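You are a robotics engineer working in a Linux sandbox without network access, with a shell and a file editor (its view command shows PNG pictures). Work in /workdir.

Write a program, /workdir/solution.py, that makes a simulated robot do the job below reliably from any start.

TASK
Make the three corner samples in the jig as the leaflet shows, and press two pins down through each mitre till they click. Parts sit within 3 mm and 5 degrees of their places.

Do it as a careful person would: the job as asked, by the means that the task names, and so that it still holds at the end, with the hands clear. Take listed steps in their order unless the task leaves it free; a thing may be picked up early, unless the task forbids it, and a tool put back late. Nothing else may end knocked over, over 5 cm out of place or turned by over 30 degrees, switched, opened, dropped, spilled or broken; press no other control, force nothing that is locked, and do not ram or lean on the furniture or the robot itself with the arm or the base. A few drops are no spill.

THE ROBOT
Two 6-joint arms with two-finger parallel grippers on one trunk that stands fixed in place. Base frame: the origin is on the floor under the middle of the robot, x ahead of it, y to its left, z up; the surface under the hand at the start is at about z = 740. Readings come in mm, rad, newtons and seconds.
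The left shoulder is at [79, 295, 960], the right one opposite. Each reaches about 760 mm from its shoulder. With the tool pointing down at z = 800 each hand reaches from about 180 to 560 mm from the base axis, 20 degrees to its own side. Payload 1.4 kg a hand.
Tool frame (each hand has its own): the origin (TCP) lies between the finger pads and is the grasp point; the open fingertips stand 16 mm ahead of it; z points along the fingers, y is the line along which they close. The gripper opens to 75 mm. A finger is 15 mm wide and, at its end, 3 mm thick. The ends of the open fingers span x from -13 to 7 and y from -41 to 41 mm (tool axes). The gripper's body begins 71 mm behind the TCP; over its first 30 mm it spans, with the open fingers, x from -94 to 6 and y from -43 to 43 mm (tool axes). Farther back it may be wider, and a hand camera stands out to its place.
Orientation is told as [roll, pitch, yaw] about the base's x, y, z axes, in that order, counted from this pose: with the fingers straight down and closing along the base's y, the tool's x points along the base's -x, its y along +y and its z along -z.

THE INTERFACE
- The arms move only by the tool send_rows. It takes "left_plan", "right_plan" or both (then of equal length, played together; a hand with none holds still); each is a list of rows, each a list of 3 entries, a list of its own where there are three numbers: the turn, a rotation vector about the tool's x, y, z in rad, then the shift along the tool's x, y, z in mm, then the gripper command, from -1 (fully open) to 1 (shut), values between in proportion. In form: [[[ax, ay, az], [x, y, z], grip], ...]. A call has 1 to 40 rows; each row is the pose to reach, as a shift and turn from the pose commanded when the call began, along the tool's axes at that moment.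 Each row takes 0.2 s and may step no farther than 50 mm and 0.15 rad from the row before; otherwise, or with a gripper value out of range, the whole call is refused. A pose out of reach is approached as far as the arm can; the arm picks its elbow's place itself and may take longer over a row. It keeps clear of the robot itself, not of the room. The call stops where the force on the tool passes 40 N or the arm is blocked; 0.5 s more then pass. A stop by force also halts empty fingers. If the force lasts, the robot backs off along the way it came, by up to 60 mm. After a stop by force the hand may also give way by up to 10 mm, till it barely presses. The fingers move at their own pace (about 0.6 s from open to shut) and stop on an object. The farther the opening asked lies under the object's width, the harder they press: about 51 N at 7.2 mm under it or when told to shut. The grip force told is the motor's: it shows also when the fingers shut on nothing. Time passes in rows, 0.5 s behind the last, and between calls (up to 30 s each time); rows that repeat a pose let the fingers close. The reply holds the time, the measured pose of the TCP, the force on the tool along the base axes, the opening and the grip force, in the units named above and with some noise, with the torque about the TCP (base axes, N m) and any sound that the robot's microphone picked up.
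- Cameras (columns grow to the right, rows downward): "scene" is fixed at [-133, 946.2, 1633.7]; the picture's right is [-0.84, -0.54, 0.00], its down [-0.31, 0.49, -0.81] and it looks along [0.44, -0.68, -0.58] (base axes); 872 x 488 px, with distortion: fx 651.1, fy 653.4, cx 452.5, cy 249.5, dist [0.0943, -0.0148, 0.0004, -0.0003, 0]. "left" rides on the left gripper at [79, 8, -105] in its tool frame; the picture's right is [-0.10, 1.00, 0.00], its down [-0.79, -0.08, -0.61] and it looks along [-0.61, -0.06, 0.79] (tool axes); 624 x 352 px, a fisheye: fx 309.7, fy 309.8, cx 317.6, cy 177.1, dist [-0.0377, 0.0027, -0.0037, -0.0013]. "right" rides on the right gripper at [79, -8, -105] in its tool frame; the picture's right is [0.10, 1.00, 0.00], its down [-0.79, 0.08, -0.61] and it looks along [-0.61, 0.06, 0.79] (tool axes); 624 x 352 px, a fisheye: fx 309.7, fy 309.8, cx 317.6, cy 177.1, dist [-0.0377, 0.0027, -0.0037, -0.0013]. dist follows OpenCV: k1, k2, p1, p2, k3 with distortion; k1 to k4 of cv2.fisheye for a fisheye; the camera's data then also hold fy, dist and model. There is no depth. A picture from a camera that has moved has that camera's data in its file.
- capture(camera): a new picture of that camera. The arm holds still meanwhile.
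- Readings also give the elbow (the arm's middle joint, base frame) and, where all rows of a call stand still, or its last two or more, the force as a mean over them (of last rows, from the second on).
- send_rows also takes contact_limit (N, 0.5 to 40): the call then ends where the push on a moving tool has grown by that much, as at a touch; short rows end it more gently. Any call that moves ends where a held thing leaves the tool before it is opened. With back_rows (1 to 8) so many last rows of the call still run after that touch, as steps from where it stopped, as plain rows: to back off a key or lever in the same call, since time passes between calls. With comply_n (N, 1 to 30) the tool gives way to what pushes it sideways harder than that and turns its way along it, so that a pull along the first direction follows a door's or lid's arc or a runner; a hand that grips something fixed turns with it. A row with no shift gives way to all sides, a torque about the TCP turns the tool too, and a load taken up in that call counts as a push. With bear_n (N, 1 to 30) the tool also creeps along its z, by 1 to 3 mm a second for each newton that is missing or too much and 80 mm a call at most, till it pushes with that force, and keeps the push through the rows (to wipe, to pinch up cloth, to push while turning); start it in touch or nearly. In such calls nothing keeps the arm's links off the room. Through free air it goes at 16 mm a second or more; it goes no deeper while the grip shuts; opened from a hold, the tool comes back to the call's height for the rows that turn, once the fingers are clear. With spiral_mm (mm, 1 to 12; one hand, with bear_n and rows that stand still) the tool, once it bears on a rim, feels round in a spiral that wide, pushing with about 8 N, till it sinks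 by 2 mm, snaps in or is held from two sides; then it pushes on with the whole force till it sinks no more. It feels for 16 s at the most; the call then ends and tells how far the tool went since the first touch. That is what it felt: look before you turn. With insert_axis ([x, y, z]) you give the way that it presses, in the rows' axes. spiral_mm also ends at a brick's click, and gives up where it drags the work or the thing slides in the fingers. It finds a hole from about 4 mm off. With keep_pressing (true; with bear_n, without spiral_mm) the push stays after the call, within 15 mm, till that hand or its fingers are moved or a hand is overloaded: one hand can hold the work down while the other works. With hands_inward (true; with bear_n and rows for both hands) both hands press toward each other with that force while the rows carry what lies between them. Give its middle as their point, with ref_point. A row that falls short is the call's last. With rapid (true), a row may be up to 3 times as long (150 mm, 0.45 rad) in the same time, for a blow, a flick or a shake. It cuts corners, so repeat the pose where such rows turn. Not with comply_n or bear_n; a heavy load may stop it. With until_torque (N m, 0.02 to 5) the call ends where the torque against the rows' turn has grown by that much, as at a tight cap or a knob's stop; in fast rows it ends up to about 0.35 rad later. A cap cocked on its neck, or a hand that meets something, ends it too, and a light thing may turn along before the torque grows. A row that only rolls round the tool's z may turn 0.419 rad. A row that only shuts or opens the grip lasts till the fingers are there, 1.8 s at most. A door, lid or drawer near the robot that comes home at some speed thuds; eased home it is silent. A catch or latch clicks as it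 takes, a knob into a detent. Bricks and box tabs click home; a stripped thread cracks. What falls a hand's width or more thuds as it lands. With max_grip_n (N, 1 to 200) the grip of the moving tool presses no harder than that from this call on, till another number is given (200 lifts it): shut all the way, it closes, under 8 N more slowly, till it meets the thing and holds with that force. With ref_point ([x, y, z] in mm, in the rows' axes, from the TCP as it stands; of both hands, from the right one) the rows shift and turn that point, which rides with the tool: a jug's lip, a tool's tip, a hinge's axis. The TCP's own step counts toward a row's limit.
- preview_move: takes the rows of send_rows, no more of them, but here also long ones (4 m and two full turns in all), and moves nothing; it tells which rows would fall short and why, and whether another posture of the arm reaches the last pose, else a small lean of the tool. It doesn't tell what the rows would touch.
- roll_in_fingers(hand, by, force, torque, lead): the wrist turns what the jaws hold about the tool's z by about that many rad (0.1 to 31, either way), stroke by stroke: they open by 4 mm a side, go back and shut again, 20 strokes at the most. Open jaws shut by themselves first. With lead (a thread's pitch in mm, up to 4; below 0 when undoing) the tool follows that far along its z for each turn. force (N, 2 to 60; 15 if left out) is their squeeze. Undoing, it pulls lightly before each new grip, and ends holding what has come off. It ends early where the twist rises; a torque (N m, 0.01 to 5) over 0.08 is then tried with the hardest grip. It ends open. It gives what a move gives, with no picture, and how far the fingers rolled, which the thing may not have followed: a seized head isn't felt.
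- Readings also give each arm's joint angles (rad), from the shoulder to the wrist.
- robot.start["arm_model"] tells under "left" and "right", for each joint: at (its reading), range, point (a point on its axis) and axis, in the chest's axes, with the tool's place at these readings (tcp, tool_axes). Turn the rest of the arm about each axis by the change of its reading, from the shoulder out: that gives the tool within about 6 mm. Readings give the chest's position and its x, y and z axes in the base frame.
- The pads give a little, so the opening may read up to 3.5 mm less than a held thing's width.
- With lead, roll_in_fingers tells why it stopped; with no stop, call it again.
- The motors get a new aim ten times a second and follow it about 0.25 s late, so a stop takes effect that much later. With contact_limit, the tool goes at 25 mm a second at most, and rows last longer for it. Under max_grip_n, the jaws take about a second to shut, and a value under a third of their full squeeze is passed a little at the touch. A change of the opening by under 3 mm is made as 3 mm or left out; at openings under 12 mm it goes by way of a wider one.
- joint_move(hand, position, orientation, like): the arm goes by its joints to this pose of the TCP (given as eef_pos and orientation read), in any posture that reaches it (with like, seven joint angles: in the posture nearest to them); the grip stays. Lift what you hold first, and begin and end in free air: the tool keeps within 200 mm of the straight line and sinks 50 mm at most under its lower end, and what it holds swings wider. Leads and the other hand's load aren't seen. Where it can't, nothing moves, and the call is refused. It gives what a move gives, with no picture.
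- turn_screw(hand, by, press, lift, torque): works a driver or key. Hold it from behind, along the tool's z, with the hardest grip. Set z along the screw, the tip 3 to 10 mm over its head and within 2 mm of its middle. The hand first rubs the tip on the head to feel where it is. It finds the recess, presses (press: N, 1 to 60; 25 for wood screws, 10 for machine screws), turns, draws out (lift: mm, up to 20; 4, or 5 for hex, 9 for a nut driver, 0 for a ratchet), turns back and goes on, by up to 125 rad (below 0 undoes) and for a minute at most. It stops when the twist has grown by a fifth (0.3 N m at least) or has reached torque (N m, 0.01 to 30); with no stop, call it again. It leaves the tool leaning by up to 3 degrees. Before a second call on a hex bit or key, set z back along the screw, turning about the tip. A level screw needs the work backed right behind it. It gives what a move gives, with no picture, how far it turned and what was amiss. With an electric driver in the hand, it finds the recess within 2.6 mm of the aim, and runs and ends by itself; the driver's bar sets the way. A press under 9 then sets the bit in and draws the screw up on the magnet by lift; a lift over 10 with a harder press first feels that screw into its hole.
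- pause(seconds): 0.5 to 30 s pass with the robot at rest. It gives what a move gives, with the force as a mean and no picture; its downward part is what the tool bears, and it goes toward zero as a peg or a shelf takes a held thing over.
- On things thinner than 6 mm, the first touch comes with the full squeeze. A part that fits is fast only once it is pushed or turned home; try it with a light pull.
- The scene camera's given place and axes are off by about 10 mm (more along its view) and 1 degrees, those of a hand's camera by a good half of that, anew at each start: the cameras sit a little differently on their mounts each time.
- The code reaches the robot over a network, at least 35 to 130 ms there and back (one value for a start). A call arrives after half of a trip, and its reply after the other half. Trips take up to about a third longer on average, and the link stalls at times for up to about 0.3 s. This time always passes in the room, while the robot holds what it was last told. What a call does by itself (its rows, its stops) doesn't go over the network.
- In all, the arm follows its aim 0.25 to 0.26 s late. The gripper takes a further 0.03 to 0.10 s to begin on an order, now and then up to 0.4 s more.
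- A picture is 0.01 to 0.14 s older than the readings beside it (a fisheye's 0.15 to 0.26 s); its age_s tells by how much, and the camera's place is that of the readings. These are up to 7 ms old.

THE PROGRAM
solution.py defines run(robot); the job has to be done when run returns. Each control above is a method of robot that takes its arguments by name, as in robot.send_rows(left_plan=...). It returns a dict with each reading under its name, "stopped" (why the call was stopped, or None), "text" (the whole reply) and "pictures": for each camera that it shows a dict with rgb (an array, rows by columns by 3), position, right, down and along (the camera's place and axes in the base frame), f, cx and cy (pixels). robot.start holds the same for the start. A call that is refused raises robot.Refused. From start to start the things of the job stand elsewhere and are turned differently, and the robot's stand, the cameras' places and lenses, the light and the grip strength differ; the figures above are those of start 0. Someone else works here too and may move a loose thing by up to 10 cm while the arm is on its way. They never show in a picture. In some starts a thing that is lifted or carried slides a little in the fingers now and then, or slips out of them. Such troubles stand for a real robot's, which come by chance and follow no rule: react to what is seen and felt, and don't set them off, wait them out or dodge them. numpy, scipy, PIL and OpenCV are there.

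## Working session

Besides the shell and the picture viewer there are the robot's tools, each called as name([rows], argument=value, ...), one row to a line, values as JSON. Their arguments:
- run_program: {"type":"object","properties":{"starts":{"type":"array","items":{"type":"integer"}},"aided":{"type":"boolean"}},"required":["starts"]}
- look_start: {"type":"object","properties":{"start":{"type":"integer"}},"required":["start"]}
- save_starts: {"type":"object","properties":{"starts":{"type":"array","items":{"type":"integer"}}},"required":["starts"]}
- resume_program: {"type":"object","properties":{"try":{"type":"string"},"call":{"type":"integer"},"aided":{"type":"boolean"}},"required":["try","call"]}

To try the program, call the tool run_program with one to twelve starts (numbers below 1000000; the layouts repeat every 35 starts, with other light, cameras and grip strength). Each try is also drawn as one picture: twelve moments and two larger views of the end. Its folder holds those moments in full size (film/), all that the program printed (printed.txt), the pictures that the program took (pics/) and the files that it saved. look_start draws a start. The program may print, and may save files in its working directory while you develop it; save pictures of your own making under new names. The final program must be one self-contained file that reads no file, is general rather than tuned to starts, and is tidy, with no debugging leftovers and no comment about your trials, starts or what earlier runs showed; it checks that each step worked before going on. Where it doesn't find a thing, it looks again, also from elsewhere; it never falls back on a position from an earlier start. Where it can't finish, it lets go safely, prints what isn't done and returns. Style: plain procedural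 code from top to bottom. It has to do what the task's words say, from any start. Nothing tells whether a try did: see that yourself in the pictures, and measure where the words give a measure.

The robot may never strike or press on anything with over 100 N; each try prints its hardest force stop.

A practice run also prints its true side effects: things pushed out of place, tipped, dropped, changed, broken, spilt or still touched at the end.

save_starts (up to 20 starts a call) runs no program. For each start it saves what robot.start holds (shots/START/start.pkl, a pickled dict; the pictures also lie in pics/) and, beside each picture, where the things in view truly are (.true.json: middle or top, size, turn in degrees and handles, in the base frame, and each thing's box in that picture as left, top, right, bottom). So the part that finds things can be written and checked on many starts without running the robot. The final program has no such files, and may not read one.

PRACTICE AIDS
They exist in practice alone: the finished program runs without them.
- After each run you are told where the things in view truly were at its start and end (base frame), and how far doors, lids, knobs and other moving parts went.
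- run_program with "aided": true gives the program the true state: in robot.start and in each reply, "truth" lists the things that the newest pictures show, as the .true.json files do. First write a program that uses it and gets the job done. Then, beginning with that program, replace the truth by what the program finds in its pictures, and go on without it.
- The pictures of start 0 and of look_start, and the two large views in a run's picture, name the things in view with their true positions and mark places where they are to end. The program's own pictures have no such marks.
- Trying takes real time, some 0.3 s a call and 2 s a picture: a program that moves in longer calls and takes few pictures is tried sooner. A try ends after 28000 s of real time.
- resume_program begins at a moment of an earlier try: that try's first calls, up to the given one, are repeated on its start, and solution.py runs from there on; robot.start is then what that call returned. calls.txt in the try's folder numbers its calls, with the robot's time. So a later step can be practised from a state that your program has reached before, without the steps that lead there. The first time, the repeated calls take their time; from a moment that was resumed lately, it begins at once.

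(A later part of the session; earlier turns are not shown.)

```bash
cd /workdir; cat src/e_plan.py
```

```text
# ---------------------------------------------------------------- keeping clear of things

def missing_legs():
    return [leg for leg in S['legs'] if leg['pose'] is None and all(S[hand]['holds'] is not leg for hand in HANDS)]


def solids_of(items):
    corners = np.vstack([apply(T, body['corners']) for body, T in items])
    return {'planes': np.vstack([body['planes'][:, np.arange(8) % body['planes'].shape[1]] @ inv(T) for body, T in items]),
            'low': corners.min(1), 'high': corners.max(1), 'frame': np.vstack([apply(T, body['frame']) for body, T in items])}


def obstacles(without=None):
    """All that stands in the room, in one set of solids."""
    items = [(S['board body'], EYE), (S['jig body'], S['jig']), (S['room body'], EYE), (S['leaflet body'], S['leaflet']),
             (S['shelf body'], inv(S['board']))]
    items += [(leg['body'], leg['pose']) for leg in S['legs'] if leg['pose'] is not None and leg is not without]
    items += [(S['pin body'], shift(top)) for top in S['pins'] if top is not None]
    return solids_of(items + [(S['unseen body'], EYE)] * S['seeking'])


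def clearance(world, items, far=10.0):
    """The least distance between the items and the world's solids, up to far."""
    least = far
    for body, T in items:
        points = apply(T, body['frame'])
        low, high = points.min(0) - far, points.max(0) + far
        near = ((world['high'] > low) & (world['low'] < high)).all(1)
        if near.any():
            others = world['frame'][world['frame'][:, 2] > low[2]]
            others = others[((others > low) & (others < high)).all(1)]
            least = min(least, depths(world['planes'][near], points).min(),
                        depths(body['planes'], apply(inv(T), others)).min(initial=far))
    return least


def hand_solids(T, gap):
    return hand_items(T, gap)[:2] + [(S['housing body'], T)]


def arm_clearance(world, hand, q):
    joints = apply(inv(S['board']), chain(hand, q)[1])
    return depths(world['planes'], np.vstack([np.linspace(joints[2], joints[3], 5), joints[4]])).min() - 50


def raised(hand, q, height):
    """Joint angles with the tool so much higher, and as much nearer as that takes."""
    T = forward(hand, q)
    inward = unit([60 - T[0, 3], 300 * SIDE[hand] - T[1, 3], 0])
    for pull in range(0, 200, 15):
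        higher = inverse(hand, shift(height * UP + pull * inward) @ T)
        if joint_margins(higher).min() > 0.02:
            return higher
    return q - [0, height / 450, 0, 0, 0, 0]


def route(hand, goal):
    """Joint angles from here to the goal, low but clear of all that is known. A held pin may point any way."""
    arm, world = S[hand], obstacles()

    def room(q):
        T = tool_at(hand, q)
        held = [(arm['holds']['body'], T @ arm['grasp'])] if arm['holds'] else [(S['pin fan body'], T)] * holds_pin(hand)
        return min(clearance(world, hand_solids(T, arm['gap']) + held, 30), arm_clearance(world, hand, q))

    ends = [(forward(hand, q)[:3, 3], room(q)) for q in (arm['q'], goal)]
    best = -np.inf, None
    for rise, fall in sorted(grid(*[[0, 40, 90, 160]] * 2).tolist(), key=sum):
        corners = [arm['q'], raised(hand, arm['q'], rise), raised(hand, goal, fall), goal]
        path = [q for a, b in zip(corners, corners[1:]) for q in between(hand, a, b, 22, 0.12)]
        spare = np.inf
        for q in path:
            place = forward(hand, q)[:3, 3]
            spare = min(spare, room(q) - min([28] + [0.7 * free - 1 + 0.12 * norm(place - end) for end, free in ends]))
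            if spare < min(best[0], 0):
                break
        if spare > best[0]:
            best = spare, path
        if spare >= 0:
            break
    return best[1]


# ---------------------------------------------------------------- choosing grasps

PAD = np.array([0.5, 0.0, 11.0])  # the point of the pads that is set on a leg
BACK_OFF = shift((0, 0, -45))
MOVE_COST = 3.0


def leg_grasps(kind):
    """Tool poses in a leg's frame, with the width that is gripped and a cost."""
    thick, wide, long = np.eye(3)[LEG_AXES[kind]]
    spots = [(thick, wide, w * wide + a * long, 17.8, 0.15 * (w > 5) + (a / 70) ** 2)
             for w in (10, 2) for a in range(-40, 31, 10) if a < 26 + w]
    spots += [(wide, thick, t * thick + a * long, 29.8, 0.3 + (a / 70) ** 2) for t in (-2, 2) for a in (-35, -20, -5, 10)]
    corners = S['leg body'][kind, 'red']['corners'].reshape(-1, 3)
    grasps = []
    for closing, other, spot, width, cost in spots:
        for angle in np.radians(np.arange(0, 360, 10)):
            z = np.cos(angle) * long + np.sin(angle) * other
            if ((corners - spot) @ z).min() > -56:
                for y in (closing, -closing):
                    R = np.column_stack([np.cross(y, z), y, z])
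                    grasps.append((pose(R, spot - R @ PAD), width, cost))
    return dict(zip(('pose', 'width', 'cost'), map(np.array, zip(*grasps))))


def posture_cost(q):
    """Grows as the arm stretches out, the wrist rolls aside or a joint nears its stop."""
    tight = np.maximum(0.35 - joint_margins(q), 0) / 0.25
    return (tight ** 2).sum(-1) + np.maximum(1.15 - q[..., 2], 0) ** 2 * 1.5 + 0.4 * (q[..., 4] - np.pi / 2) ** 2


def tools_at(place, grasps):
    """The tool's poses for grasps of a leg at a place; a skew turns each about its pads."""
    T = place['pose'] @ grasps
    pads = T[..., :3, :3] @ PAD + T[..., :3, 3]
    T[..., :3, :3] = place.get('skew', np.eye(3)) @ T[..., :3, :3]
    T[..., :3, 3] = pads - T[..., :3, :3] @ PAD
    return T


def rough_costs(place, grasps):
    """For each hand and grasp at a place: a cost by lean and posture, endless where it clearly cannot be had."""
    T = tools_at(place, grasps['pose'])
    costs = np.full((2, len(T)), np.inf, np.float32)
    lowest = (T[:, 2, :3] @ S['housing body']['corners'][:, :8].reshape(-1, 3).T).min(1) + T[:, 2, 3]
    tips = T[:, 2, 3] + 16 * T[:, 2, 2] - 6 * np.abs(T[:, 2, 0]) - np.abs(T[:, 2, 1]) * (grasps['width'] / 2 + 5)
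    usable = np.nonzero((T[:, 2, 2] < 0.05) & (np.abs(T[:, 2, 1]) < 0.8) & (np.minimum(lowest, tips) > place['floor']))[0]
    lean = np.arccos(np.clip(-T[usable, 2, 2], -1, 1))
    for k, hand in enumerate(HANDS):
        q = inverse(hand, S[hand]['stand'] @ T[usable])
        cost = place['cost'] + grasps['cost'][usable] + 0.7 * lean ** 2 + posture_cost(q) + 0.25
        costs[k, usable] = np.where(joint_margins(q).min(1) > -0.05, cost, np.inf)
    return costs.ravel()


def has_failed(T):
    """Tells whether the job has already gone wrong with the tool at about this pose."""
    return any(norm(offset(T, other) / np.repeat([6, 0.12], 3)) < 1 for other in S['failed'])


def true_cost(world, place, hand, T, width, least=1.0):
    """What posture and nearness to things add at this tool pose; endless if the tool cannot come, grip and go."""
    way = [joints_for(hand, shift(step) @ T) for step in place['way']] + [joints_for(hand, T @ BACK_OFF)]
    q = joints_for(hand, T)
    if q is None or any(other is None for other in way) or arm_clearance(world, hand, q) < 0:
        return np.inf
    opening = width + place['spread']
    poses = [(T @ shift((0, 0, -back)), opening) for back in (0, 15, 30, 45)] + [(T, width)]
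    free = 10.0
    for tool, gap in poses + [(shift(step) @ T, width) for step in place['way']]:
        free = min(free, clearance(world, hand_solids(tool, gap)))
        if free < least:
            return np.inf
    posture = max(map(posture_cost, way + [q])) - posture_cost(inverse(hand, S[hand]['stand'] @ T))
    return posture + (max(7 - free, 0) / 5) ** 2 + 2 * has_failed(T)


def seat_places(leg):
    """Ways to leave a leg in its seat. An upright slides down the rest of its pocket by itself. Where the arm is too
    short to hold a lying leg level, that is set askew on the near edge of its channel and tipped in."""
    if leg['kind'] == 'upright':
        return [{'pose': shift(lift * UP) @ seat(leg), 'cost': 0.05 * (lift - 20), 'spread': 9, 'floor': POCKET_RIM,
                 'way': [(0, 3, 52 - lift), (-40, 8, 58 - lift)], 'seat': True} for lift in (20, 26, 31)]
    places = []
    for tilt, extra in grid(np.radians([0, 3, 5.5, 8, 11, 14, 17, 20, 24, 28]), [0, 2]):
        x = -min(12 * tilt, 1.7) * (tilt > 0.06)
        lift = extra if x == 0 else min(5 - 1.04 * x, 40 * tilt) + extra / 2
        places.append({'pose': seat(leg) @ pose(rot_y(-tilt), (x, 0, lift)), 'spread': 9, 'tilt': tilt, 'floor': CHANNEL_RIM,
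                       'cost': 12 * tilt + 70 * max(tilt - 0.15, 0) + 0.2 * extra, 'seat': True,
                       'way': [(0, 1.5, 21 - lift), (-30, 1.5, 27 - lift)]})
    return places


def start_place(leg):
    lift = 50 if leg['kind'] == 'upright' and norm((leg['pose'] - seat(leg))[:2, 3]) < 10 else 25
    return {'pose': leg['pose'], 'cost': 0.0, 'spread': 14, 'floor': -9, 'way': [(0, 0, lift)]}


def odd_start(leg, world, itself, hand, seed, width, change):
    """A start with the seed grasp changed by: two shifts and a turn between the pads, two skews and a spread.

    Its room tells by how many mm the hand can come, grip and go, counting nearness to a joint's stop as a lack of it.
    """
    grasp = seed @ shift((change[0], 0, change[1])) @ turned_about(PAD, (0, change[2], 0))
    skew = (leg['pose'] @ grasp)[:3, :3] @ (change[3], 0, change[4])
    place = dict(start_place(leg), skew=rot_vec(skew), spread=change[5], hand=hand, grasp=grasp, width=width)
    T, (t, w, a) = tools_at(place, grasp), apply(grasp, PAD)[LEG_AXES[leg['kind']]]
    x, _, z = apply(inv(T) @ leg['pose'], grid([-0.5], [-15], np.arange(-48, 19, 2))[:, LEG_AXES[leg['kind']]]).T
    on_lip = np.min([16 - z, 6.5 - x, 0.76 * x + 0.65 * (16 - z) + 4.5], 0).max()
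    on_lip -= 5.5 if grasp[0, 2] > 0.2 else 1  # a pad that comes from the front has to get well past the bevel
    inside = min(a + 44, 30 + w - a, 12 - w, w + 2) if width < 20 else min(a + 44, 14 - a, 5 - abs(t), on_lip)
    way = np.array([joints_toward(hand, tool) for tool in (T, T @ BACK_OFF, shift(place['way'][0]) @ T)])
    room = min(3, 40 * joint_margins(way).min() - 1.6, arm_clearance(world, hand, way[0]) + 10, 3 + 2 * inside, 3 + 40 * (0.6 - norm(skew)))
    for back in (0, 12, 26, 45):
        solids = hand_solids(T @ shift((0, 0, -back)), width + place['spread'])
        room = min(room, clearance(world, solids, 3), clearance(itself, solids, 5) - 2)
    room = min(room, clearance(world, hand_solids(shift(place['way'][0]) @ T, width), 3))
    room -= 5 * has_failed(T)
    return dict(place, room=room, cost=2 + 10 * skew @ skew + 2 * (3 - room) + posture_cost(way[0]))


def odd_starts(leg, world, attempt):
    """Starts for a leg that no ordinary grasp reaches. Jaws that come askew straighten it as they shut."""
    grasps, itself, random = S['grasps'][leg['kind']], solids_of([(leg['body'], leg['pose'])]), np.random.default_rng(attempt)
    seeds = []
    for skew in np.vstack([(0, 0), random.uniform(-0.5, 0.5, (60, 2))]):
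        turns = Rotation.from_rotvec((leg['pose'] @ grasps['pose'])[:, :3, :3] @ (skew[0], 0, skew[1])).as_matrix()
        costs = rough_costs(dict(start_place(leg), skew=turns, floor=-14), grasps)
        for column in np.nonzero(np.isfinite(costs))[0]:
            seeds.append((costs[column] + 8 * skew @ skew + random.exponential(4), *divmod(column, len(turns)), skew))
    brood = []
    for _, k, g, skew in sorted(seeds, key=lambda seed: seed[0])[:400]:
        seed, change = (HANDS[k], grasps['pose'][g], grasps['width'][g]), np.r_[0, 0, 0, skew, 10 + 25 * norm(skew)]
        brood.append((odd_start(leg, world, itself, *seed, change), seed, change))
    starts = []
    for start, seed, change in sorted(brood, key=lambda member: member[0]['cost'])[:6]:
        for spread in np.geomspace(1, 0.2, 120):
            changed = change + spread * random.normal(size=6) * [3, 3, 0.08, 0.08, 0.08, 4] * (random.random(6) < 0.5)
            other = odd_start(leg, world, itself, *seed, changed)
            if other['cost'] < start['cost']:
                start, change = other, changed
        starts.append(start)
    note('  odd', len(seeds), [(s['hand'][0], s['width'], round(s['room'], 1), round(norm(vec_of(s['skew'])), 2), round(s['spread'])) for s in starts])
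    return [start for start in starts if start['room'] > -0.5 - 0.4 * attempt]


def resting_places(leg, world, R):
    """Free places on the board where the leg can be set down to be gripped anew: on its square end, or as it lies."""
    standing = np.eye(3) if leg['kind'] == 'upright' else rot_x(np.pi / 2)
    up = max([way * np.eye(3)[k] for k in LEG_AXES[leg['kind']][:2] for way in (1, -1)], key=lambda side: R[2] @ side)
    level = rot_vec(unit(np.cross(R @ up, UP)) * np.arccos(np.clip(R[2] @ up, -1, 1))) @ R
    places = []
    for R in [standing] + [level] * int(R[2] @ up > 0.5):
        height = -(leg['body']['frame'] @ R[2]).min()
        for x, y in np.vstack([grid([-120], np.arange(-240, 241, 60)), grid([-30, 50], [-245, 240])]):
            for yaw in np.radians(np.arange(0, 360, 30)):
                T = pose(rot_z(yaw) @ R, (x, y, height))
                if clearance(world, [(leg['body'], shift((0, 0, 8)) @ T)], 8) > 7:
                    places.append({'pose': T, 'cost': 0.0, 'spread': 14, 'floor': 0, 'way': [(0, 0, 25)]})
    return places


def cheapest_moves(costs, starts, goals):
    """The cheapest chain of (place, grasp, next place) from the first rows of costs to the next ones, by way of the rest."""
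    ahead = np.full(len(costs), np.inf, np.float32)
    ahead[starts:starts + goals] = 0
    layers = []
    for _ in range(1 if len(costs) == starts + goals else 4):
        carry = costs + ahead[:, None]
        total = costs + carry.min(0) + MOVE_COST
        layers.append((carry, total))
        ahead = total.min(1)
        first = ahead[:starts].copy()
        ahead[:starts], ahead[starts:starts + goals] = np.inf, 0
        if first.min() < MOVE_COST * (len(layers) + 1) + 2:
            break
    place, moves = first.argmin(), []
    for carry, total in layers[::-1]:
        if not starts <= place < starts + goals:
            grasp = total[place].argmin()
            moves.append((place, grasp, carry[:, grasp].argmin()))
            place = moves[-1][2]
    return first.min(), moves


def plan_from(leg, world, starts, rests):
    """The first of the cheapest moves from one of the starts to the seat, by way of the rests. None if none get there."""
    seats, odd = seat_places(leg), [start for start in starts if 'grasp' in start]
    grasps = S['grasps'][leg['kind']]
    grasps = {'pose': np.array([start['grasp'] for start in odd] + list(grasps['pose'])),
              'width': np.r_[[start['width'] for start in odd], grasps['width']], 'cost': np.r_[[0] * len(odd), grasps['cost']]}
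    places, count = starts + seats + rests, len(grasps['cost'])
    costs = np.array([rough_costs(place, grasps) for place in places])
    for k, start in enumerate(odd):
        costs[k] = np.where(np.arange(2 * count) == HANDS.index(start['hand']) * count + k, start['cost'], np.inf)
    columns = np.nonzero(np.isfinite(costs).sum(0) > 1)[0]
    costs, checked = costs[:, columns], set()
    while len(columns):
        total, moves = cheapest_moves(costs, len(starts), len(seats))
        unchecked = {(place, column) for a, column, b in moves for place in (a, b) if place >= len(odd)} - checked
        if total == np.inf:
            break
        if not unchecked:
            k, g = divmod(columns[moves[0][1]], count)
            return {'hand': HANDS[k], 'grasp': grasps['pose'][g], 'width': grasps['width'][g], 'from': places[moves[0][0]],
                    'to': places[moves[0][2]], 'cost': total, 'moves': len(moves)}
        for place, column in unchecked:
            k, g = divmod(columns[column], count)
            T = tools_at(places[place], grasps['pose'][g])
            costs[place, column] += true_cost(world, places[place], HANDS[k], T, grasps['width'][g]) - 0.25
        checked |= unchecked
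    return None


def plan_move(leg):
    """The next move that brings the leg toward its seat: hand, grasp, width, from where and to where. None if none does."""
    world = obstacles(leg)
    move = plan_from(leg, world, [start_place(leg)], [])
    if move and move['cost'] < 2 * MOVE_COST + 2.5:
        return move
    rests = resting_places(leg, world, leg['pose'][:3, :3])
    move = plan_from(leg, world, [start_place(leg)], rests)
    for attempt in range(4):
        starts = [] if move else odd_starts(leg, world, attempt)
        move = plan_from(leg, world, starts, rests) if starts else move
    return move


def destination(hand, wanted):
    """The wanted place if the leg, as it now sits in the fingers, can be put there; else the best other one, if any."""
    arm, leg, world = S[hand], S[hand]['holds'], obstacles()
    grasp = {'pose': inv(arm['grasp'])[None], 'width': np.array([arm['width']]), 'cost': np.zeros(1)}

    def cost(place):
        return true_cost(world, place, hand, place['pose'] @ grasp['pose'][0], arm['width'], -1.5)

    if wanted and cost(wanted) < np.inf:
        return wanted
    note('  other destination')
    places = seat_places(leg) * bool(wanted and 'seat' in wanted)
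    places += [dict(place, cost=20.0) for place in resting_places(leg, world, (tool_now(hand) @ arm['grasp'])[:3, :3])]
    rough = [rough_costs(place, grasp)[HANDS.index(hand)] for place in places]
    return next((places[k] for k in np.argsort(rough) if rough[k] < np.inf and cost(places[k]) < np.inf), None)


# ---------------------------------------------------------------- getting about

def travel(hand, q):
    """Goes to joint angles on a way that is clear of things. After a stop, the arm first regains its bearings."""
    arm = S[hand]
    if arm['stopped']:
        follow(hand, between(hand, arm['q'], raised(hand, arm['q'], 60), 20))
        rest(hand)
    went = follow(hand, route(hand, q))
    rest(hand)
    return went


def move_to(hand, T):
    q = joints_for(hand, T)
    return q is not None and travel(hand, q)


def slide_to(hand, T, step=10.0):
    path = line(hand, T, step)
    return path is not None and follow(hand, path)


def rise(hand):
    """Takes the hand up over the highest leg, while one is sought and might stand anywhere."""
    low = 150 - tool_now(hand)[2, 3]
    if low > 15 and S['seeking']:
        follow(hand, between(hand, S[hand]['q'], raised(hand, S[hand]['q'], low), 20))


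def parked(hand):
    return inverse(hand, tool_pose((250, 430 * SIDE[hand], 1020), 0.5 * SIDE[hand]))


def park(hand):
    if np.abs(parked(hand) - S[hand]['q']).max() > 0.1:
        rise(hand)
        travel(hand, parked(hand))
```

```bash
cd /workdir; cat src/h_pins.py
```

```text
# ---------------------------------------------------------------- seeing the pins

def summit(scores):
    """The place of the highest score, to a fraction of a cell, and that score."""
    i, j = np.array(np.unravel_index(scores[1:-1, 1:-1].argmax(), np.array(scores.shape) - 2)) + 1
    trios = scores[i - 1:i + 2, j], scores[i, j - 1:j + 2]
    return np.array([i, j]) + [np.clip((a - c) / min(a - 2 * b + c, -1e-6) / 2, -0.5, 0.5) for a, b, c in trios], scores[i, j]


def tip_scores(picture, centre, along):
    """How well a thin bar that runs along a direction ends at each half pixel about centre."""
    v, u = np.meshgrid(np.arange(-24, 24.1, 0.5), np.arange(-18, 18.1, 0.5), indexing='ij')
    uv = centre + v[..., None] * along + u[..., None] * [along[1], -along[0]]
    patch = sample(picture['soft'], uv)
    stands_out = norm((patch - median_filter(patch, (1, 23, 1))) @ (np.eye(3) * 2 - 1 / 3))
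    material = cast(seen_from(picture['pose'], world_items()) + picture['own'], pixel_rays(picture, uv.reshape(-1, 2)))[2]
    seen = cv2.erode((material == MATERIAL['blue']).reshape(u.shape).astype(np.uint8), np.ones((5, 13), np.uint8)) * 1.0
    v, u = np.meshgrid(np.arange(-9, 9.1, 0.5), np.arange(-4.5, 4.6, 0.5), indexing='ij')
    bar, flanks = np.exp(-(u / 1.5) ** 2), (np.abs(u) > 2.4) * 1.0
    end, shaft, beyond, beside = [correlate(stands_out * seen, w) / (correlate(seen, w) + 0.1 * w.sum()) for w in (
        bar * (v < 0) * (v > -3.1), bar * (v < 0), bar * (v > 0) * (v < 3.1), flanks * (v < 3))]
    scores = np.minimum(end, 1.3 * shaft) - beyond + 0.5 * (np.minimum(shaft, 1.3 * end) - 2 * beside)
    return (scores * cv2.erode(seen, np.ones((9, 1), np.uint8)))[20:-20, 18:-18]


def take_clue(pin, end, normals, point):
    """Takes in that an end of a held pin lies on planes through a point. The longer a normal, the surer its plane."""
    def misfit(ends):
        return np.r_[pin['clues'] @ np.r_[ends, -1], 10 * (norm(ends[3:] - ends[:3]) - PIN_LENGTH)]

    pin['clues'] = np.vstack([pin['clues'], np.c_[normals * (end == 'head'), normals * (end == 'tip'), normals @ point]])
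    pin['head'], pin['tip'] = least_squares(misfit, np.r_[pin['head'], pin['tip']]).x.reshape(2, 3)


def doubt_pin(pin, along, head, tip):
    """From now on a held pin's place is known only this well: along it, and across it at its head and at its tip."""
    shank, pin['clues'] = unit(pin['tip'] - pin['head']), np.zeros((0, 7))
    axes = np.array([shank, np.cross(shank, (0, 1, 0)), (0, 1, 0)])
    take_clue(pin, 'head', axes / [[along], [head], [0.05]], pin['head'])
    take_clue(pin, 'tip', axes[1:] / tip, pin['tip'])
    pin['shifted'] = along > 1


def across_sight(hand, point):
    """Two directions square to the camera's line of sight to a point of the tool, the first one along the pads."""
    ray = unit(point - S[hand]['mount'][:3, 3])
    down = unit(np.cross((0, 1, 0), ray))
    return np.array([down, np.cross(ray, down)])


def see_head(hand, pin, picture):
    """Measures the held pin's head, where it ends the sliver of the board's blue that shows between the fingers."""
    def blue_at(points):
        return sample(picture['soft'], project(picture, apply(view, points))) @ (-1, 0, 1)

    view = inv(S[hand]['mount'])
    slit = pin['head'] + np.arange(-12, 7.1, 0.25)[:, None] * across_sight(hand, pin['head'])[0]
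    blue = blue_at(slit[:, None] + grid([0], np.arange(-1, 1.1, 0.25), [0])).mean(1)
    blue /= max(np.median(blue_at(grid([-2, 0, 2, 4], [-6, -4, 4, 6], [28.0, 32.0]))), 10)
    behind = cast(seen_from(picture['pose'], world_items()), unit(apply(view, slit)))[2] == MATERIAL['blue']
    drop = np.convolve(blue, np.sign(np.arange(-6, 7)) / 6, 'same') * (np.convolve(behind, np.ones(17), 'same') == 17)
    note('    head', DEV['n'], drop.argmax() / 4 - 12, '%.2f' % drop.max())
    if drop.max() > 0.15:
        rim = slit[drop.argmax()]
        down = across_sight(hand, rim)[:1]
        take_clue(pin, 'head', down / 0.25, rim + 2 * down[0] * norm(np.cross(down[0], unit(pin['tip'] - pin['head']))))


def see_tip(hand, pin, picture):
    """Measures the held pin's tip against the blue of the board. Tells whether it was seen."""
    view, shank = inv(S[hand]['mount']), unit(pin['tip'] - pin['head'])
    end = apply(view, pin['tip'] - shank)  # the very point is too thin to show
    centre = project(picture, end)
    along = unit(centre - project(picture, apply(view, pin['head'])))
    place, score = summit(tip_scores(picture, centre, along))
    note('    tip', DEV['n'], place / 2 - [14, 9], '%.0f' % score)
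    if score > 16:
        pixel = centre + (place / 2 - [14, 9]) @ [along, [along[1], -along[0]]]
        tip = apply(inv(view), pixel_rays(picture, pixel[None])[0] * norm(end)) + shank
        take_clue(pin, 'tip', across_sight(hand, tip) / 0.2, tip)
    return score > 16


def see_hole(picture, name, pin):
    """Measures a hole in a sample's top, unless the hand or the pin hides it."""
    view, hole = inv(picture['pose']), S['holes'][name]
    shank = project(picture, apply(view @ picture['tool'], np.linspace(pin['head'], pin['tip'], 20)))
    hidden = cast(picture['own'], unit(apply(view, hole + grid([-2.5, 2.5], [-2.5, 2.5], [0]))))[1].max() >= 0
    if hidden or norm(shank - project(picture, apply(view, hole))).min() < 6.5:
        return
    patch = sample(picture['soft'], project(picture, apply(view, hole + grid(*[np.arange(-4, 4.1, 0.25)] * 2, [0]))))
    odd = (norm(patch - np.median(patch, 0)) / norm(np.median(patch, 0))).reshape(33, 33)
    place, strength = summit((cv2.GaussianBlur(odd, (0, 0), 2.5) - cv2.GaussianBlur(odd, (0, 0), 7))[8:-8, 8:-8])
    if strength > 0.06 and np.abs(place - 8).max() < 7.4:
        S['holes'][name] = hole + np.r_[place * 0.25 - 2, 0] * min(strength / 0.2, 0.85)
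    note('    hole', DEV['n'], place * 0.25 - 2, '%.2f' % strength, (S['holes'][name] - [JIG_X, STATION_Y[name[0]] + HOLES_Y[name[1]], 0])[:2])


# ---------------------------------------------------------------- handling the pins

HEAD_IN_HAND = np.array([1.5, 0.0, 11.5])
SHOULDER = np.eye(6)[1]
BENT_ELBOW = 0.6  # a straighter elbow comes to rest too far off its aim for fine work
PIN_SEARCH = [(0, 0), (0, 0), (-0.6, 0), (0.9, 0), (0, 1), (0, -1), (0, 0), (-1.6, 0), (-0.9, 1), (-0.9, -1), (1, 1), (1, -1),
              (1.8, 0), (0, 0), (0, 0), (0, 0)]
PRESS_SEARCH = [-1.2, -2.2, -0.2, -1.2, -3.2, 0.8, -1.7, -0.7, -2.7, 1.8]
PIN_PATIENCE = 1500  # seconds
CORRIDOR_X = -16.0  # midway between the strip and the jig
INSPECT_X = -118.0  # in front of the strip, where the pin mirrors the table and not the board


def pin_yaw(world, hand, head, pitch, heights):
    """The least cost, and its yaw, for a pitched tool that has a pin's head at these heights over a place."""
    towards, best = head - apply(inv(S['board']), (60, 300 * SIDE[hand], 0)), (np.inf, 0.0)
    for turn in (0, 0.3, -0.3, 0.6, -0.6, 1.0, -1.0):
        yaw = np.arctan2(towards[1], towards[0]) + turn
        T = tool_pose(head, yaw, pitch) @ shift(-HEAD_IN_HAND)
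        way = [joints_for(hand, shift(height * UP) @ T) for height in heights]
        if any(q is None for q in way):
            continue
        cost = 0.3 * turn ** 2 + 0.3 * yaw ** 2 + max(posture_cost(q) + 20 * max(BENT_ELBOW + 0.3 - q[2], 0) ** 2 for q in way)
        if cost < best[0] and clearance(world, hand_solids(shift(min(heights) * UP) @ T, 12)) > 0.5:
            best = cost, yaw
    return best


def plan_pin(k, name):
    """The hand and its pitch for a pin and a hole, with its yaw at each of them. None if no hand reaches both."""
    world, least, plan = obstacles(), np.inf, None
    for pitch in np.arange(0, 1.01, 0.1):
        lean_cost = 4 * pitch ** 2 + 20 * max(pitch - 0.6, 0) ** 2
        for hand in HANDS if lean_cost < least else ():
            cost, yaw = pin_yaw(world, hand, S['holes'][name] + PIN_LENGTH * UP, pitch, (-14, 16))
            pick_cost, pick_yaw = pin_yaw(world, hand, S['pins'][k], pitch, (0, 30))
            if lean_cost + cost + 0.4 * pick_cost < least:
                least, plan = lean_cost + cost + 0.4 * pick_cost, (hand, pitch, pick_yaw, yaw)
    return plan


def holds_pin(hand):
    return bool(1.0 < S[hand]['gap'] < 5)


def take_pin(hand, top, yaw, pitch, tries):
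    """Draws up a standing pin by its head, gripping so much lower at each try. Gives it in the tool's frame, or None."""
    T = tool_pose(top, yaw, pitch) @ shift(-HEAD_IN_HAND)
    for lower in tries:
        S[hand]['opening'] = 14.0
        move_to(hand, shift(30 * UP) @ T)
        look(hand)
        slide_to(hand, T)
        for _ in range(2):
            settle(hand, shift(-lower * UP) @ T, HEAD_IN_HAND, (0.8, 0.8, 0.02), 6)
            tool = look(hand)['tool']
        head, tip = apply(inv(tool), [top, top - PIN_LENGTH * UP]) * [1, 0, 1]
        set_gap(hand, 0.0)
        if not holds_pin(hand):
            set_gap(hand, 14.0)
        slide_to(hand, shift(22 * UP) @ T, 5)
        note('  take', top[1].round(), 'gap', S[hand]['gap'], apply(inv(tool), top))
        if holds_pin(hand):
            pin = {'head': head, 'tip': tip}
            doubt_pin(pin, 0.4, 0.8, 1.4)
            return pin
    return None


def inspect_pin(hand, pin, y, yaw):
    """Holds the pin before the board's blue and measures both its ends. Tells whether its tip showed."""
    middle, world = (pin['head'] + pin['tip']) / 2, obstacles()
    for pitch, aside in ((0.15, 30), (0, 0), (-0.12, 60), (0.3, 70), (-0.25, 20)):
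        R = tool_pose(UP, yaw, pitch)[:3, :3]
        ray = R @ unit(middle - S[hand]['mount'][:3, 3])
        T = pose(R, (INSPECT_X, y + aside * SIDE[hand], 0) - 60 * ray) @ shift(-middle)
        if holds_pin(hand) and clearance(world, hand_solids(T, 3), 14) == 14 and move_to(hand, T):
            picture = look(hand)
            see_head(hand, pin, picture)
            if holds_pin(hand) and see_tip(hand, pin, picture):
                return True
    return False


def head_room(pin, R):
    """How high the held pin's head stays over the fingertips, with the tool turned to R."""
    return ((pin['head'] - grid([-5.9, 6.5], [0], [16.5])) @ R[2]).max()


def upright_turn(hand, pin, name, yaw, pitch):
    """The tool's turn that stands the held pin upright over its hole, as nearly as the arm allows."""
    x, y, z = unit(pin['tip'] - pin['head'])
    for part in (1, 0.7, 0.35, 0):
        roll = np.clip(y, -0.05, 0.05) - np.arcsin(y)
        R = rot_z(yaw) @ rot_x(part * roll) @ rot_y(-pitch - part * np.clip(np.arctan2(x, z) - pitch, -0.35, 0.35)) @ DOWN
        way = [joints_for(hand, pose(R, S['holes'][name] + height * UP) @ shift(-pin['head'])) for height in (7, 41)]
        if all(q is not None and q[2] > BENT_ELBOW for q in way):
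            break
    return R


def shoulder_fall(hand, point):
    """The way that a point of the tool rises with the shoulder, for each mm of height, and the mm that it sinks per rad."""
    rate = board_jacobian(hand, point)[:3, 1]
    return rate / rate[2], -rate[2]


def aim_over(hand, point, R, target):
    """Holds a point of the tool where the shoulder alone will bring it down on a place, which target tells from each
    picture. Gives its height over that place, or None."""
    for attempt in range(10):
        picture = look(hand)
        goal, place, slope = target(picture), apply(picture['tool'], point), shoulder_fall(hand, point)[0]
        if goal is None:
            break
        miss = goal + 4.5 * slope - place
        across = (miss - slope * miss[2])[:2]
        if norm(across) < 0.4 + 0.08 * attempt and abs(miss[2]) < 2.5:
            note('   aimed', attempt, DEV['n'], across, pin_truth(DEV['hole']))
            return place[2] - goal[2]
        settle(hand, pose(R, apply(tool_now(hand), point) + miss) @ shift(-point), point, (0.35, 1.8, 0.06), 5, slope)
        rest(hand)
    note('   aimed X', DEV['n'], [0, 0])
    return None


def dip(hand, point, depth):
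    """Lowers a point of the tool softly, by the shoulder alone."""
    start = S[hand]['q'] + friction_lead(hand, SHOULDER)
    parts = np.linspace(0, depth, int(depth / 1.5) + 2)
    send(hand, [start + SHOULDER * part / shoulder_fall(hand, point)[1] for part in parts])


def seen_over(hand, point, name):
    """Where a point of the pushing tool is seen, counted from a hole."""
    return apply(look(hand, True)['tool'], point) - S['holes'][name]


def land(hand, point, name, height):
    """Lowers a point of the tool from a height over a hole till it rests or is well in.
    Gives where it is seen after the first dip and after the last."""
    places = []
    for _ in range(3):
        dip(hand, point, 4 + np.clip(height, 0, 9))
        places.append(seen_over(hand, point, name))
        note('   dip', DEV['n'], places[-1], S[hand]['force'], pin_truth(name))
        before, height = height, places[-1][2]
        if height < -4 or height > before - 0.8:
            break
    return places[0], places[-1]


def lift_pin(hand, pin, on_top):
    """Lifts the held pin off a sample. The deeper it has been led, the more it may have shifted in the fingers;
    if it has rested on the sample's top, that tells how far its tip stands out."""
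    tool = look(hand, True)['tool']
    depth = SAMPLE_TOP - apply(tool, pin['tip'])[2]
    doubt_pin(pin, *np.minimum(np.array([0.3, 0.7, 1.5]) + abs(depth) * np.array([0.5, 0.3, 1.5]), (4, 2.5, 12)))
    if on_top or abs(depth) < 1.3:
        take_clue(pin, 'tip', tool[2:3, :3] / 0.35, pin['tip'] + depth * tool[2, :3])
        pin['shifted'] = False
    ease(hand)
    free = shift((max(depth, 0) + 12) * UP) @ tool_now(hand)
    for pull in (0, 4, 8, 12):
        if tool_now(hand)[2, 3] < free[2, 3] - 4:
            follow(hand, between(hand, S[hand]['q'], joints_toward(hand, free), 3), leading(hand, pin['head'], pull * UP))
            note('   lift', pull, (tool_now(hand) - free)[:3, 3]) if pull else None


def feel_tip(hand, pin, name, R):
    """Sets the held pin's tip softly on the flat of a sample's top, beside the holes."""
    spot, height = np.array([JIG_X, STATION_Y[name[0]] + 24, SAMPLE_TOP + 2]), np.inf
    move_to(hand, pose(R, spot + 16 * UP) @ shift(-pin['tip']))
    aim_over(hand, pin['tip'], R, lambda picture: spot)
    for _ in range(8):
        dip(hand, pin['tip'], 4.5)
        before, height = height, seen_over(hand, pin['tip'], name)[2]
        note('   feel', DEV['n'], apply(DEV['T'], pin['tip']) - spot + 2 * UP, held_truth(pin))
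        if height < -7 or before - height < 0.8 and height < 4:
            break
    lift_pin(hand, pin, True)


def sink_pin(hand, pin, name, R):
    """Leads the pin on lightly. Where it catches, it is swayed ever wider and pushed ever harder by turns.
    Tells whether it went halfway down."""
    T, height = pose(R, S['holes'][name]) @ shift(-pin['head']), seen_over(hand, pin['head'], name)[2]
    halfway = max(13.5, head_room(pin, R) + 2)
    for turn in range(24):
        if height < halfway or height > 20.5 and turn > 3 or not holds_pin(hand):
            break
        radius, force = min(0.3 + 0.4 * turn, 6.5), 1 if height > 20.5 else 2.5
        if turn % 2 and turn > 2 and height < 19:
            radius, force = 0, min(3.5 + 0.6 * turn, 12)
        circle = [rot_z(1.9 * (turn + part)) @ (radius, 0, height - 2) for part in (0.5, 1)]
        follow(hand, [joints_toward(hand, shift(place) @ T) for place in circle], leading(hand, pin['head'], -force * UP))
        height = seen_over(hand, pin['head'], name)[2]
        note('   sink', turn, apply(DEV['T'], pin['head']) - S['holes'][name], S[hand]['force'], pin_truth(name))
    return height < halfway


def pin_is_guided(hand, pin, name, R):
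    """Urges the held pin to both sides. One in its hole holds the hand there; one that has folded aside lets it go."""
    ease(hand)
    height = max(seen_over(hand, pin['head'], name)[2], head_room(pin, R) + 3)
    T, places = pose(R, S['holes'][name] + height * UP) @ shift(-pin['head']), []
    for aside in (5, -5):
        follow(hand, [joints_toward(hand, shift(0.5 * UP) @ T @ shift((0, aside, 0)))] * 2)
        places.append(seen_over(hand, pin['head'], name))
    note('   guided %.1f' % norm((places[0] - places[1])[:2]), places[1], pin_truth(name))
    settle(hand, T, pin['head'], (0.6, 2, 0.05), 4)
    return norm((places[0] - places[1])[:2]) < 5.5 and norm((places[0] + places[1])[:2] / 2) < 3.5


def push_down(hand, point, name, lowest, most):
    """Pushes harder and harder with a point of the tool, till it clicks or is as low as it can get. Gives its height."""
    arm, lead, start = S[hand], leading(hand, point, -UP), tool_now(hand)
    q, top = joints_toward(hand, shift(-2 * UP) @ start), apply(start, point)[2] - SAMPLE_TOP
    for force in range(4, most + 1, 4):
        went = send(hand, between(hand, arm['aim'], q + lead * force, 6) + [q + lead * force])
        height = seen_over(hand, point, name)[2]
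        note('   push', force, apply(DEV['T'], point) - S['holes'][name], arm['force'], arm['gap'], pin_truth(name), extra())
        if S['clicked'] or height < lowest or not went:
            break
    if went:
        send(hand, between(hand, arm['aim'], joints_toward(hand, shift((height - top) * UP) @ start), 20))
    ease(hand)
    return height


def enter_hole(hand, pin, name, R, aside):
    """Brings the held pin down its hole as far as the fingers let it, and gives its head's height then.
    If it doesn't get there, it is lifted out again, and the next aim allows for how it has drifted."""
    def target(picture):
        see_hole(picture, name, pin)
        return S['holes'][name] + aside - S['drift'] if holds_pin(hand) else None

    move_to(hand, pose(R, S['holes'][name] + 16 * UP) @ shift(-pin['tip']))
    height = aim_over(hand, pin['tip'], R, target)
    if height is None:
        slide_to(hand, shift(10 * UP) @ tool_now(hand), 3)
        return None
    note('   held', aside - S['drift'], held_truth(pin))
    first, last = land(hand, pin['tip'], name, height)
    if last[2] > -1.3:
        S['drift'] = np.clip(S['drift'] + 0.35 * (first - aside), -1.5, 1.5) * (1, 1, 0)
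    elif sink_pin(hand, pin, name, R) and pin_is_guided(hand, pin, name, R):
        least = head_room(pin, R)
        height = push_down(hand, pin['head'], name, least + 0.8, 20)
        if height < max(least + 2.6, 9.3) or not holds_pin(hand):
            return max(height, least if holds_pin(hand) else 14)
    lift_pin(hand, pin, False)
    return None


def press_pin(hand, name, height, R, aside):
    """Presses a pin that stands so high with the lowest edge of the shut fingertips, if that comes down over its head."""
    edge = np.array([np.clip(0.3 - 16 * R[2, 0], 0, 6), 0, 16])
    slide_to(hand, pose(R, S['holes'][name] + (height + 12) * UP) @ shift(-edge))
    set_gap(hand, 0.0)
    rest(hand)
    above = aim_over(hand, edge, R, lambda picture: S['holes'][name] + aside + height * UP)
    for _ in range(3 if above is not None else 0):
        dip(hand, edge, above + 2.5)
        place = seen_over(hand, edge, name)
        note('   dip', DEV['n'], place, S[hand]['force'], pin_truth(name))
        before, above = above, place[2] - height
        if above < 1 or before - above < 0.6:
            if norm((place - aside)[:2]) < 2.7:
                push_down(hand, edge, name, 0.6, 24)
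            break
    ease(hand)


def drive_pin(hand, name, height, yaw, pitch):
    """Lets go of a pin that stands so high in its hole, and presses it home. Tells whether it clicked."""
    note('   after', DEV['n'], height, pin_truth(name))
    set_gap(hand, 12.0)
    for aside in PRESS_SEARCH:
        slide_to(hand, shift(8 * UP) @ tool_now(hand))
        if S['clicked']:
            break
        press_pin(hand, name, height, tool_pose(UP, yaw, pitch)[:3, :3], rot_z(yaw) @ (aside, 0, 0))
        note('   pressed', DEV['n'], S['clicked'], pin_truth(name))
    slide_to(hand, shift(14 * UP) @ tool_now(hand))
    return S['clicked']


def lay_down_pin(hand, pin, y, yaw, pitch):
    """Lets go of a pin just over the board."""
    note('  LAY DOWN', pin['head'], pin['tip'])
    R = tool_pose(UP, yaw, pitch)[:3, :3]
    T = pose(R, (CORRIDOR_X, y, max((R @ (pin['head'] - pin['tip']))[2], head_room(pin, R)) + 1)) @ shift(-pin['head'])
    move_to(hand, shift(25 * UP) @ T)
    slide_to(hand, T)
    set_gap(hand, 14.0)
    slide_to(hand, shift(20 * UP) @ tool_now(hand))
```

```bash
cd /workdir; cat src/c_models.py; sed -n 1,60p src/a_geom.py; grep -n "^def \|look(" src/f_find.py src/i_loose.py
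```

```text
# ---------------------------------------------------------------- the things of the job

LEG_COLOURS = ('red', 'grey', 'black')
STATION_Y = {'red': -125.0, 'grey': 0.0, 'black': 125.0}
BEADS = {'red': 'gold', 'grey': 'grey', 'black': 'silver'}
LEG_AXES = {'upright': [0, 1, 2], 'lying': [0, 2, 1]}  # the axes along its thickness, its width and its length
JIG_X = 60.4
POCKET_RIM, CHANNEL_RIM, SAMPLE_TOP = 56.4, 98.7, 111.5
HOLES_Y = (43.0, 34.0)  # along a lying leg, from its middle
PIN_PLACES = [np.array([-60.0, 100.0 - 40 * k, 25.0]) for k in range(6)]  # the tops of their heads
PIN_LENGTH = 25.0


def wall(axis, a0, a1, inner, outer, z0, z1):
    """A wall along an axis, with a lead-in on its inner side."""
    lead = inner + 2.1 * np.sign(outer - inner)
    return prism(axis, a0, a1, [(inner, z0), (outer, z0), (outer, z1), (lead, z1), (inner, z1 - 2.3)])


def board_body():
    wood = [box(-71.8, -47.6, -112.2, 112.2, 0, 11.6)]
    for x, inward in ((6.1, 1), (114.4, -1)):
        for s in (1, -1):
            wood += [box(x, x + 30.3 * inward, 204.2 * s, 198.9 * s, 0, 5.7),
                     box(x, x + 5.3 * inward, 198.9 * s, 173.9 * s, 0, 5.7)]
    for x, y in ((-90, 300), (-5, 370), (80, 335)):
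        for s in (1, -1):
            wood += [wall(0, x - 17.4, x + 17.4, y + 15.1 * s, y + 23.1 * s, 0, 21.8),
                     wall(1, y - 15.1, y + 15.1, x + 9.4 * s, x + 17.4 * s, 0, 21.8),
                     wall(1, -368.2, -290.5, x + 0.4 + 9.4 * s, x + 0.4 + 17.4 * s, 0, 24.7)]
        wood += [wall(0, x - 9, x + 9.8, -360.2, -368.2, 0, 24.7), box(x - 9, x + 9.8, -360.2, -290.5, 0, 7.1),
                 box(x + 2.3, x + 9.8, -360.2, -290.5, 7.1, 13.4)]
    flat = [(box(-164.5, 164.5, -429.6, 429.6, -9, 0), 'blue'), (box(-215, 420, -440, 440, -40, -9), 'green')]
    return make_body(flat + [(corners, 'wood') for corners in wood])


def jig_body():
    x, half, outer = JIG_X, 9.43, 17.4
    wood, patches = [box(15.5, 104.7, -194.9, 194.9, 0, 11.4)], []
    for colour, y in STATION_Y.items():
        wood += [wall(0, x - outer, x + outer, y + 50.3, y + 58.2, 11.4, POCKET_RIM),
                 box(x - outer, x + outer, y - 57.9, y + 19.7, 11.4, 81.4),
                 box(x + 1.95, x + half, y - 50, y + 19.7, 81.4, 87.3),
                 wall(0, x - half, x + half, y - 50, y - 57.9, 81.4, CHANNEL_RIM)]
        for s in (1, -1):
            wood += [wall(1, y + 19.7, y + 50.3, x + half * s, x + outer * s, 11.4, POCKET_RIM),
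                     wall(1, y - 57.9, y + 19.7, x + half * s, x + outer * s, 81.4, CHANNEL_RIM)]
        patches.append((box(20.5, 36.5, y - 25, y + 15, 11.4, 11.7), 'black' if colour == 'black' else colour + ' patch'))
    return make_body([(corners, 'wood') for corners in wood] + patches)


def leg_body(kind, colour):
    """A leg about its middle, with the axes that it has in the jig."""
    order = LEG_AXES[kind]
    profile = ([(0, 0), (23.8, 0), (23.8, 15.4), (20.7, 17.7), (0, 17.7)],
               [(23.8, 8), (29.8, 8), (29.8, 11), (23.8, 15.4)])  # (from the outer face, from the back)
    body = make_body([(np.array([(9 - v, 15 - u, a) for u, v in part for a in (-50, 50 - u)])[:, order], colour)
                      for part in profile], step=2.5)
    back, outer, end = np.moveaxis(body['planes'][:, :, order], -1, 0)
    if colour == 'red':
        body['material'][(back > 0.9) | (outer < -0.9)] = MATERIAL['brown']
    body['material'][0, (back[0] < -0.7) & (outer[0] < -0.4)] = MATERIAL[BEADS[colour]]
    body['material'][np.abs(end) > 0.5] = MATERIAL['cut']
    return body


def seat(leg):
    """Where a leg belongs."""
    y = STATION_Y[leg['colour']]
    middle = (JIG_X, y + 35, SAMPLE_TOP - 50) if leg['kind'] == 'upright' else (JIG_X, y, SAMPLE_TOP - 15)
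    return S['jig'] @ shift(middle)


def finger_body(side):
    # Each section: z, the near and the far edge's x, the pad's y at those edges, and the back's y.
    sections = [(16, 6.5, -5.9, 0, 0, 2.8), (-10.7, 6.4, -28.5, 0, 0.7, 7.6), (-40.7, 6.5, -56.3, 1.4, 2.8, 20),
                (-53, 6.8, -80, 2, 3.6, 23.2)]
    rings = [np.array([(near, a, z), (near, back, z), (far, b, z), (far, b + 0.7 * (back - a), z)]) * [1, side, 1]
             for z, near, far, a, b, back in sections]
    return dict(make_body([(np.vstack(pair), 'hand') for pair in zip(rings, rings[1:])], step=2.5), **{'outline only': True})


def build_models():
    S['board body'], S['jig body'] = board_body(), jig_body()
    S['leg body'] = {(kind, colour): leg_body(kind, colour) for kind in ('upright', 'lying') for colour in LEG_COLOURS}
    S['finger body'] = {side: finger_body(side) for side in (1, -1)}
    S['root body'] = {side: make_body([(box(-94, 9, 2 * side, 25 * side, -75, -53.01), 'hand')], 8) for side in (1, -1)}
    S['palm body'] = make_body([(box(-96, 14, -50, 50, -100, -66), 'hand')], 8)
    S['pin body'] = make_body([(box(-2, 2, -2, 2, -PIN_LENGTH, 0), 'hand')])
    S['pin fan body'] = make_body([(prism(1, -1, 1, [(-24, 10), (27, 10), (25, 24), (14, 35), (0, 38), (-17, 31)]), 'hand')], 3)
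    S['housing body'] = make_body([(box(*sides), 'hand') for sides in (
        (-99, 14, -52, 52, -104, -53), (-81, -7, -37, 37, -205, -104), (14, 65, -16, 16, -122, -94),
        (61, 105, -26, 26, -134, -88))], 12)
    S['shelf body'] = make_body([(box(-200, 150, -420, 420, 600, 905), 'hand')], 12)
    S['room body'] = make_body([(box(-215, 700, -900, 900, -60, -9), 'green'), (box(-215, 0, 495, 680, -9, 25), 'hand')], 12)
    S['leaflet body'] = make_body([(prism(1, -212, 212, [(-2, -9), (190, -9), (190, 256), (126, 256)]), 'hand')], 12)
    S['unseen body'] = make_body([(box(-215, 260, -470, 520, -9, 100), 'green')])
    S['grasps'] = {kind: leg_grasps(kind) for kind in LEG_AXES}


def hand_items(T, gap):
    """The fingers, their roots and the palm of a tool at T."""
    return [(S[part][side], T @ shift((0, side * gap / 2, 0))) for part in ('finger body', 'root body')
            for side in (1, -1)] + [(S['palm body'], T)]
"""Makes three mitred corner samples in the pinning jig and pins them.

Lengths are in mm. The world frame is the job board's: its origin is the middle of the board's top, x points away
from the robot and y to the robot's left. Every picture of a hand's camera is matched against a solid model of the
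board, which tells where the hand truly is; legs and pins are measured in the same pictures.
"""
import cv2
import numpy as np
from scipy.ndimage import correlate, gaussian_filter, map_coordinates, median_filter
from scipy.optimize import least_squares
from scipy.spatial import ConvexHull
from scipy.spatial.transform import Rotation

S = {}  # all that the program knows about the robot and the job
HANDS = ('left', 'right')
SIDE = {'left': 1.0, 'right': -1.0}
OTHER = {'left': 'right', 'right': 'left'}
EYE = np.eye(4)
UP = np.array([0.0, 0.0, 1.0])


# ---------------------------------------------------------------- poses

def rot_x(a):
    c, s = np.cos(a), np.sin(a)
    return np.array([[1, 0, 0], [0, c, -s], [0, s, c]])


def rot_y(a):
    c, s = np.cos(a), np.sin(a)
    return np.array([[c, 0, s], [0, 1, 0], [-s, 0, c]])


def rot_z(a):
    c, s = np.cos(a), np.sin(a)
    return np.array([[c, -s, 0], [s, c, 0], [0, 0, 1]])


def rot_vec(w):
    return cv2.Rodrigues(np.array(w, float))[0]


def vec_of(R):
    return Rotation.from_matrix(R).as_rotvec()


def pose(R, p=(0, 0, 0)):
    T = np.eye(4)
    T[:3, :3], T[:3, 3] = R, p
    return T


def shift(p):
    return pose(np.eye(3), p)


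def inv(T):
    return pose(T[:3, :3].T, -T[:3, :3].T @ T[:3, 3])


src/f_find.py:9:def viewpoints(hand):
src/f_find.py:20:def sight(hand, cameras, spots, near):
src/f_find.py:30:def open_view(hand):
src/f_find.py:40:def look_for(spots, near, pictures, views=None):
src/f_find.py:59:    pictures.append(look(hand))
src/f_find.py:78:def likeness(shades, name):
src/f_find.py:83:def weigh_pixels(picture):
src/f_find.py:106:def find_leaflet(pictures):
src/f_find.py:124:def leg_volume(pictures):
src/f_find.py:142:def on_board(p):
src/f_find.py:146:def best_fill(volume, R, p, height=None):
src/f_find.py:161:def leg_shapes(volume, seed):
src/f_find.py:179:def covered(body, T, picture):
src/f_find.py:191:def colour_misfits(parts):
src/f_find.py:201:def at_rest(T, near=2.5):
src/f_find.py:209:def sunk(outline):
src/f_find.py:214:def laid_down(outline):
src/f_find.py:221:def judge_leg(kind, colour, outline, rests, pictures, reaches):
src/f_find.py:234:def unlike(fit, other):
src/f_find.py:238:def read_leg(shapes, pictures):
src/f_find.py:259:def reread_leg(reading, pictures):
src/f_find.py:275:def leg_readings(pictures, count):
src/f_find.py:292:def name_legs(readings, strictness):
src/f_find.py:314:def find_legs(pictures):
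src/f_find.py:330:def survey():
src/f_find.py:343:def find_again(leg):
src/i_loose.py:8:def shifted(image, step):
src/i_loose.py:12:def mark_streaks(picture):
src/i_loose.py:38:def pin_shows(pictures, heads, shanks):
src/i_loose.py:52:def fit_pin(pictures, heads, shanks, reach):
src/i_loose.py:69:def seek_pin(pictures, place, reach):
src/i_loose.py:95:def head_shows(picture, found):
src/i_loose.py:108:def refit_pin(pictures, found, ends):
src/i_loose.py:124:def near_viewpoints(hand, place):
src/i_loose.py:136:def find_pin(hand, place):
src/i_loose.py:161:def grip_spot(found, along):
src/i_loose.py:168:def pin_grip_choices(hand, found, head_cost):
src/i_loose.py:184:def fits(hand, world, T, opening):
src/i_loose.py:188:def open_place(hand, world, R, pad, shank, y):
src/i_loose.py:200:def plan_pin_grip(hand, found, head_cost):
src/i_loose.py:217:def grip_fallen_pin(hand, found, grip):
src/i_loose.py:221:    found.update(refit_pin(found['pictures'] + [look(hand)], found, (0.5,)))
src/i_loose.py:228:    tool = look(hand, True)['tool']
src/i_loose.py:239:def leaning_pose(pin, foot, lean, pitch, length=PIN_LENGTH):
src/i_loose.py:245:def plan_swing(hand, pin, foot, lie, pitch):
src/i_loose.py:257:def stand_pin(hand, pin, y, pitch):
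src/i_loose.py:270:    look(hand)
src/i_loose.py:279:        tool = look(hand, True)['tool']
src/i_loose.py:296:def recover_pin(hand, place, y, pitch):
src/i_loose.py:309:            look(hand)
src/i_loose.py:322:def retake_pin(hand, name, y, yaw, pitch):
src/i_loose.py:332:def ready_pin(hand, pin, name, y, pick_yaw, yaw, pitch):
src/i_loose.py:353:def set_pin(k, name):
```

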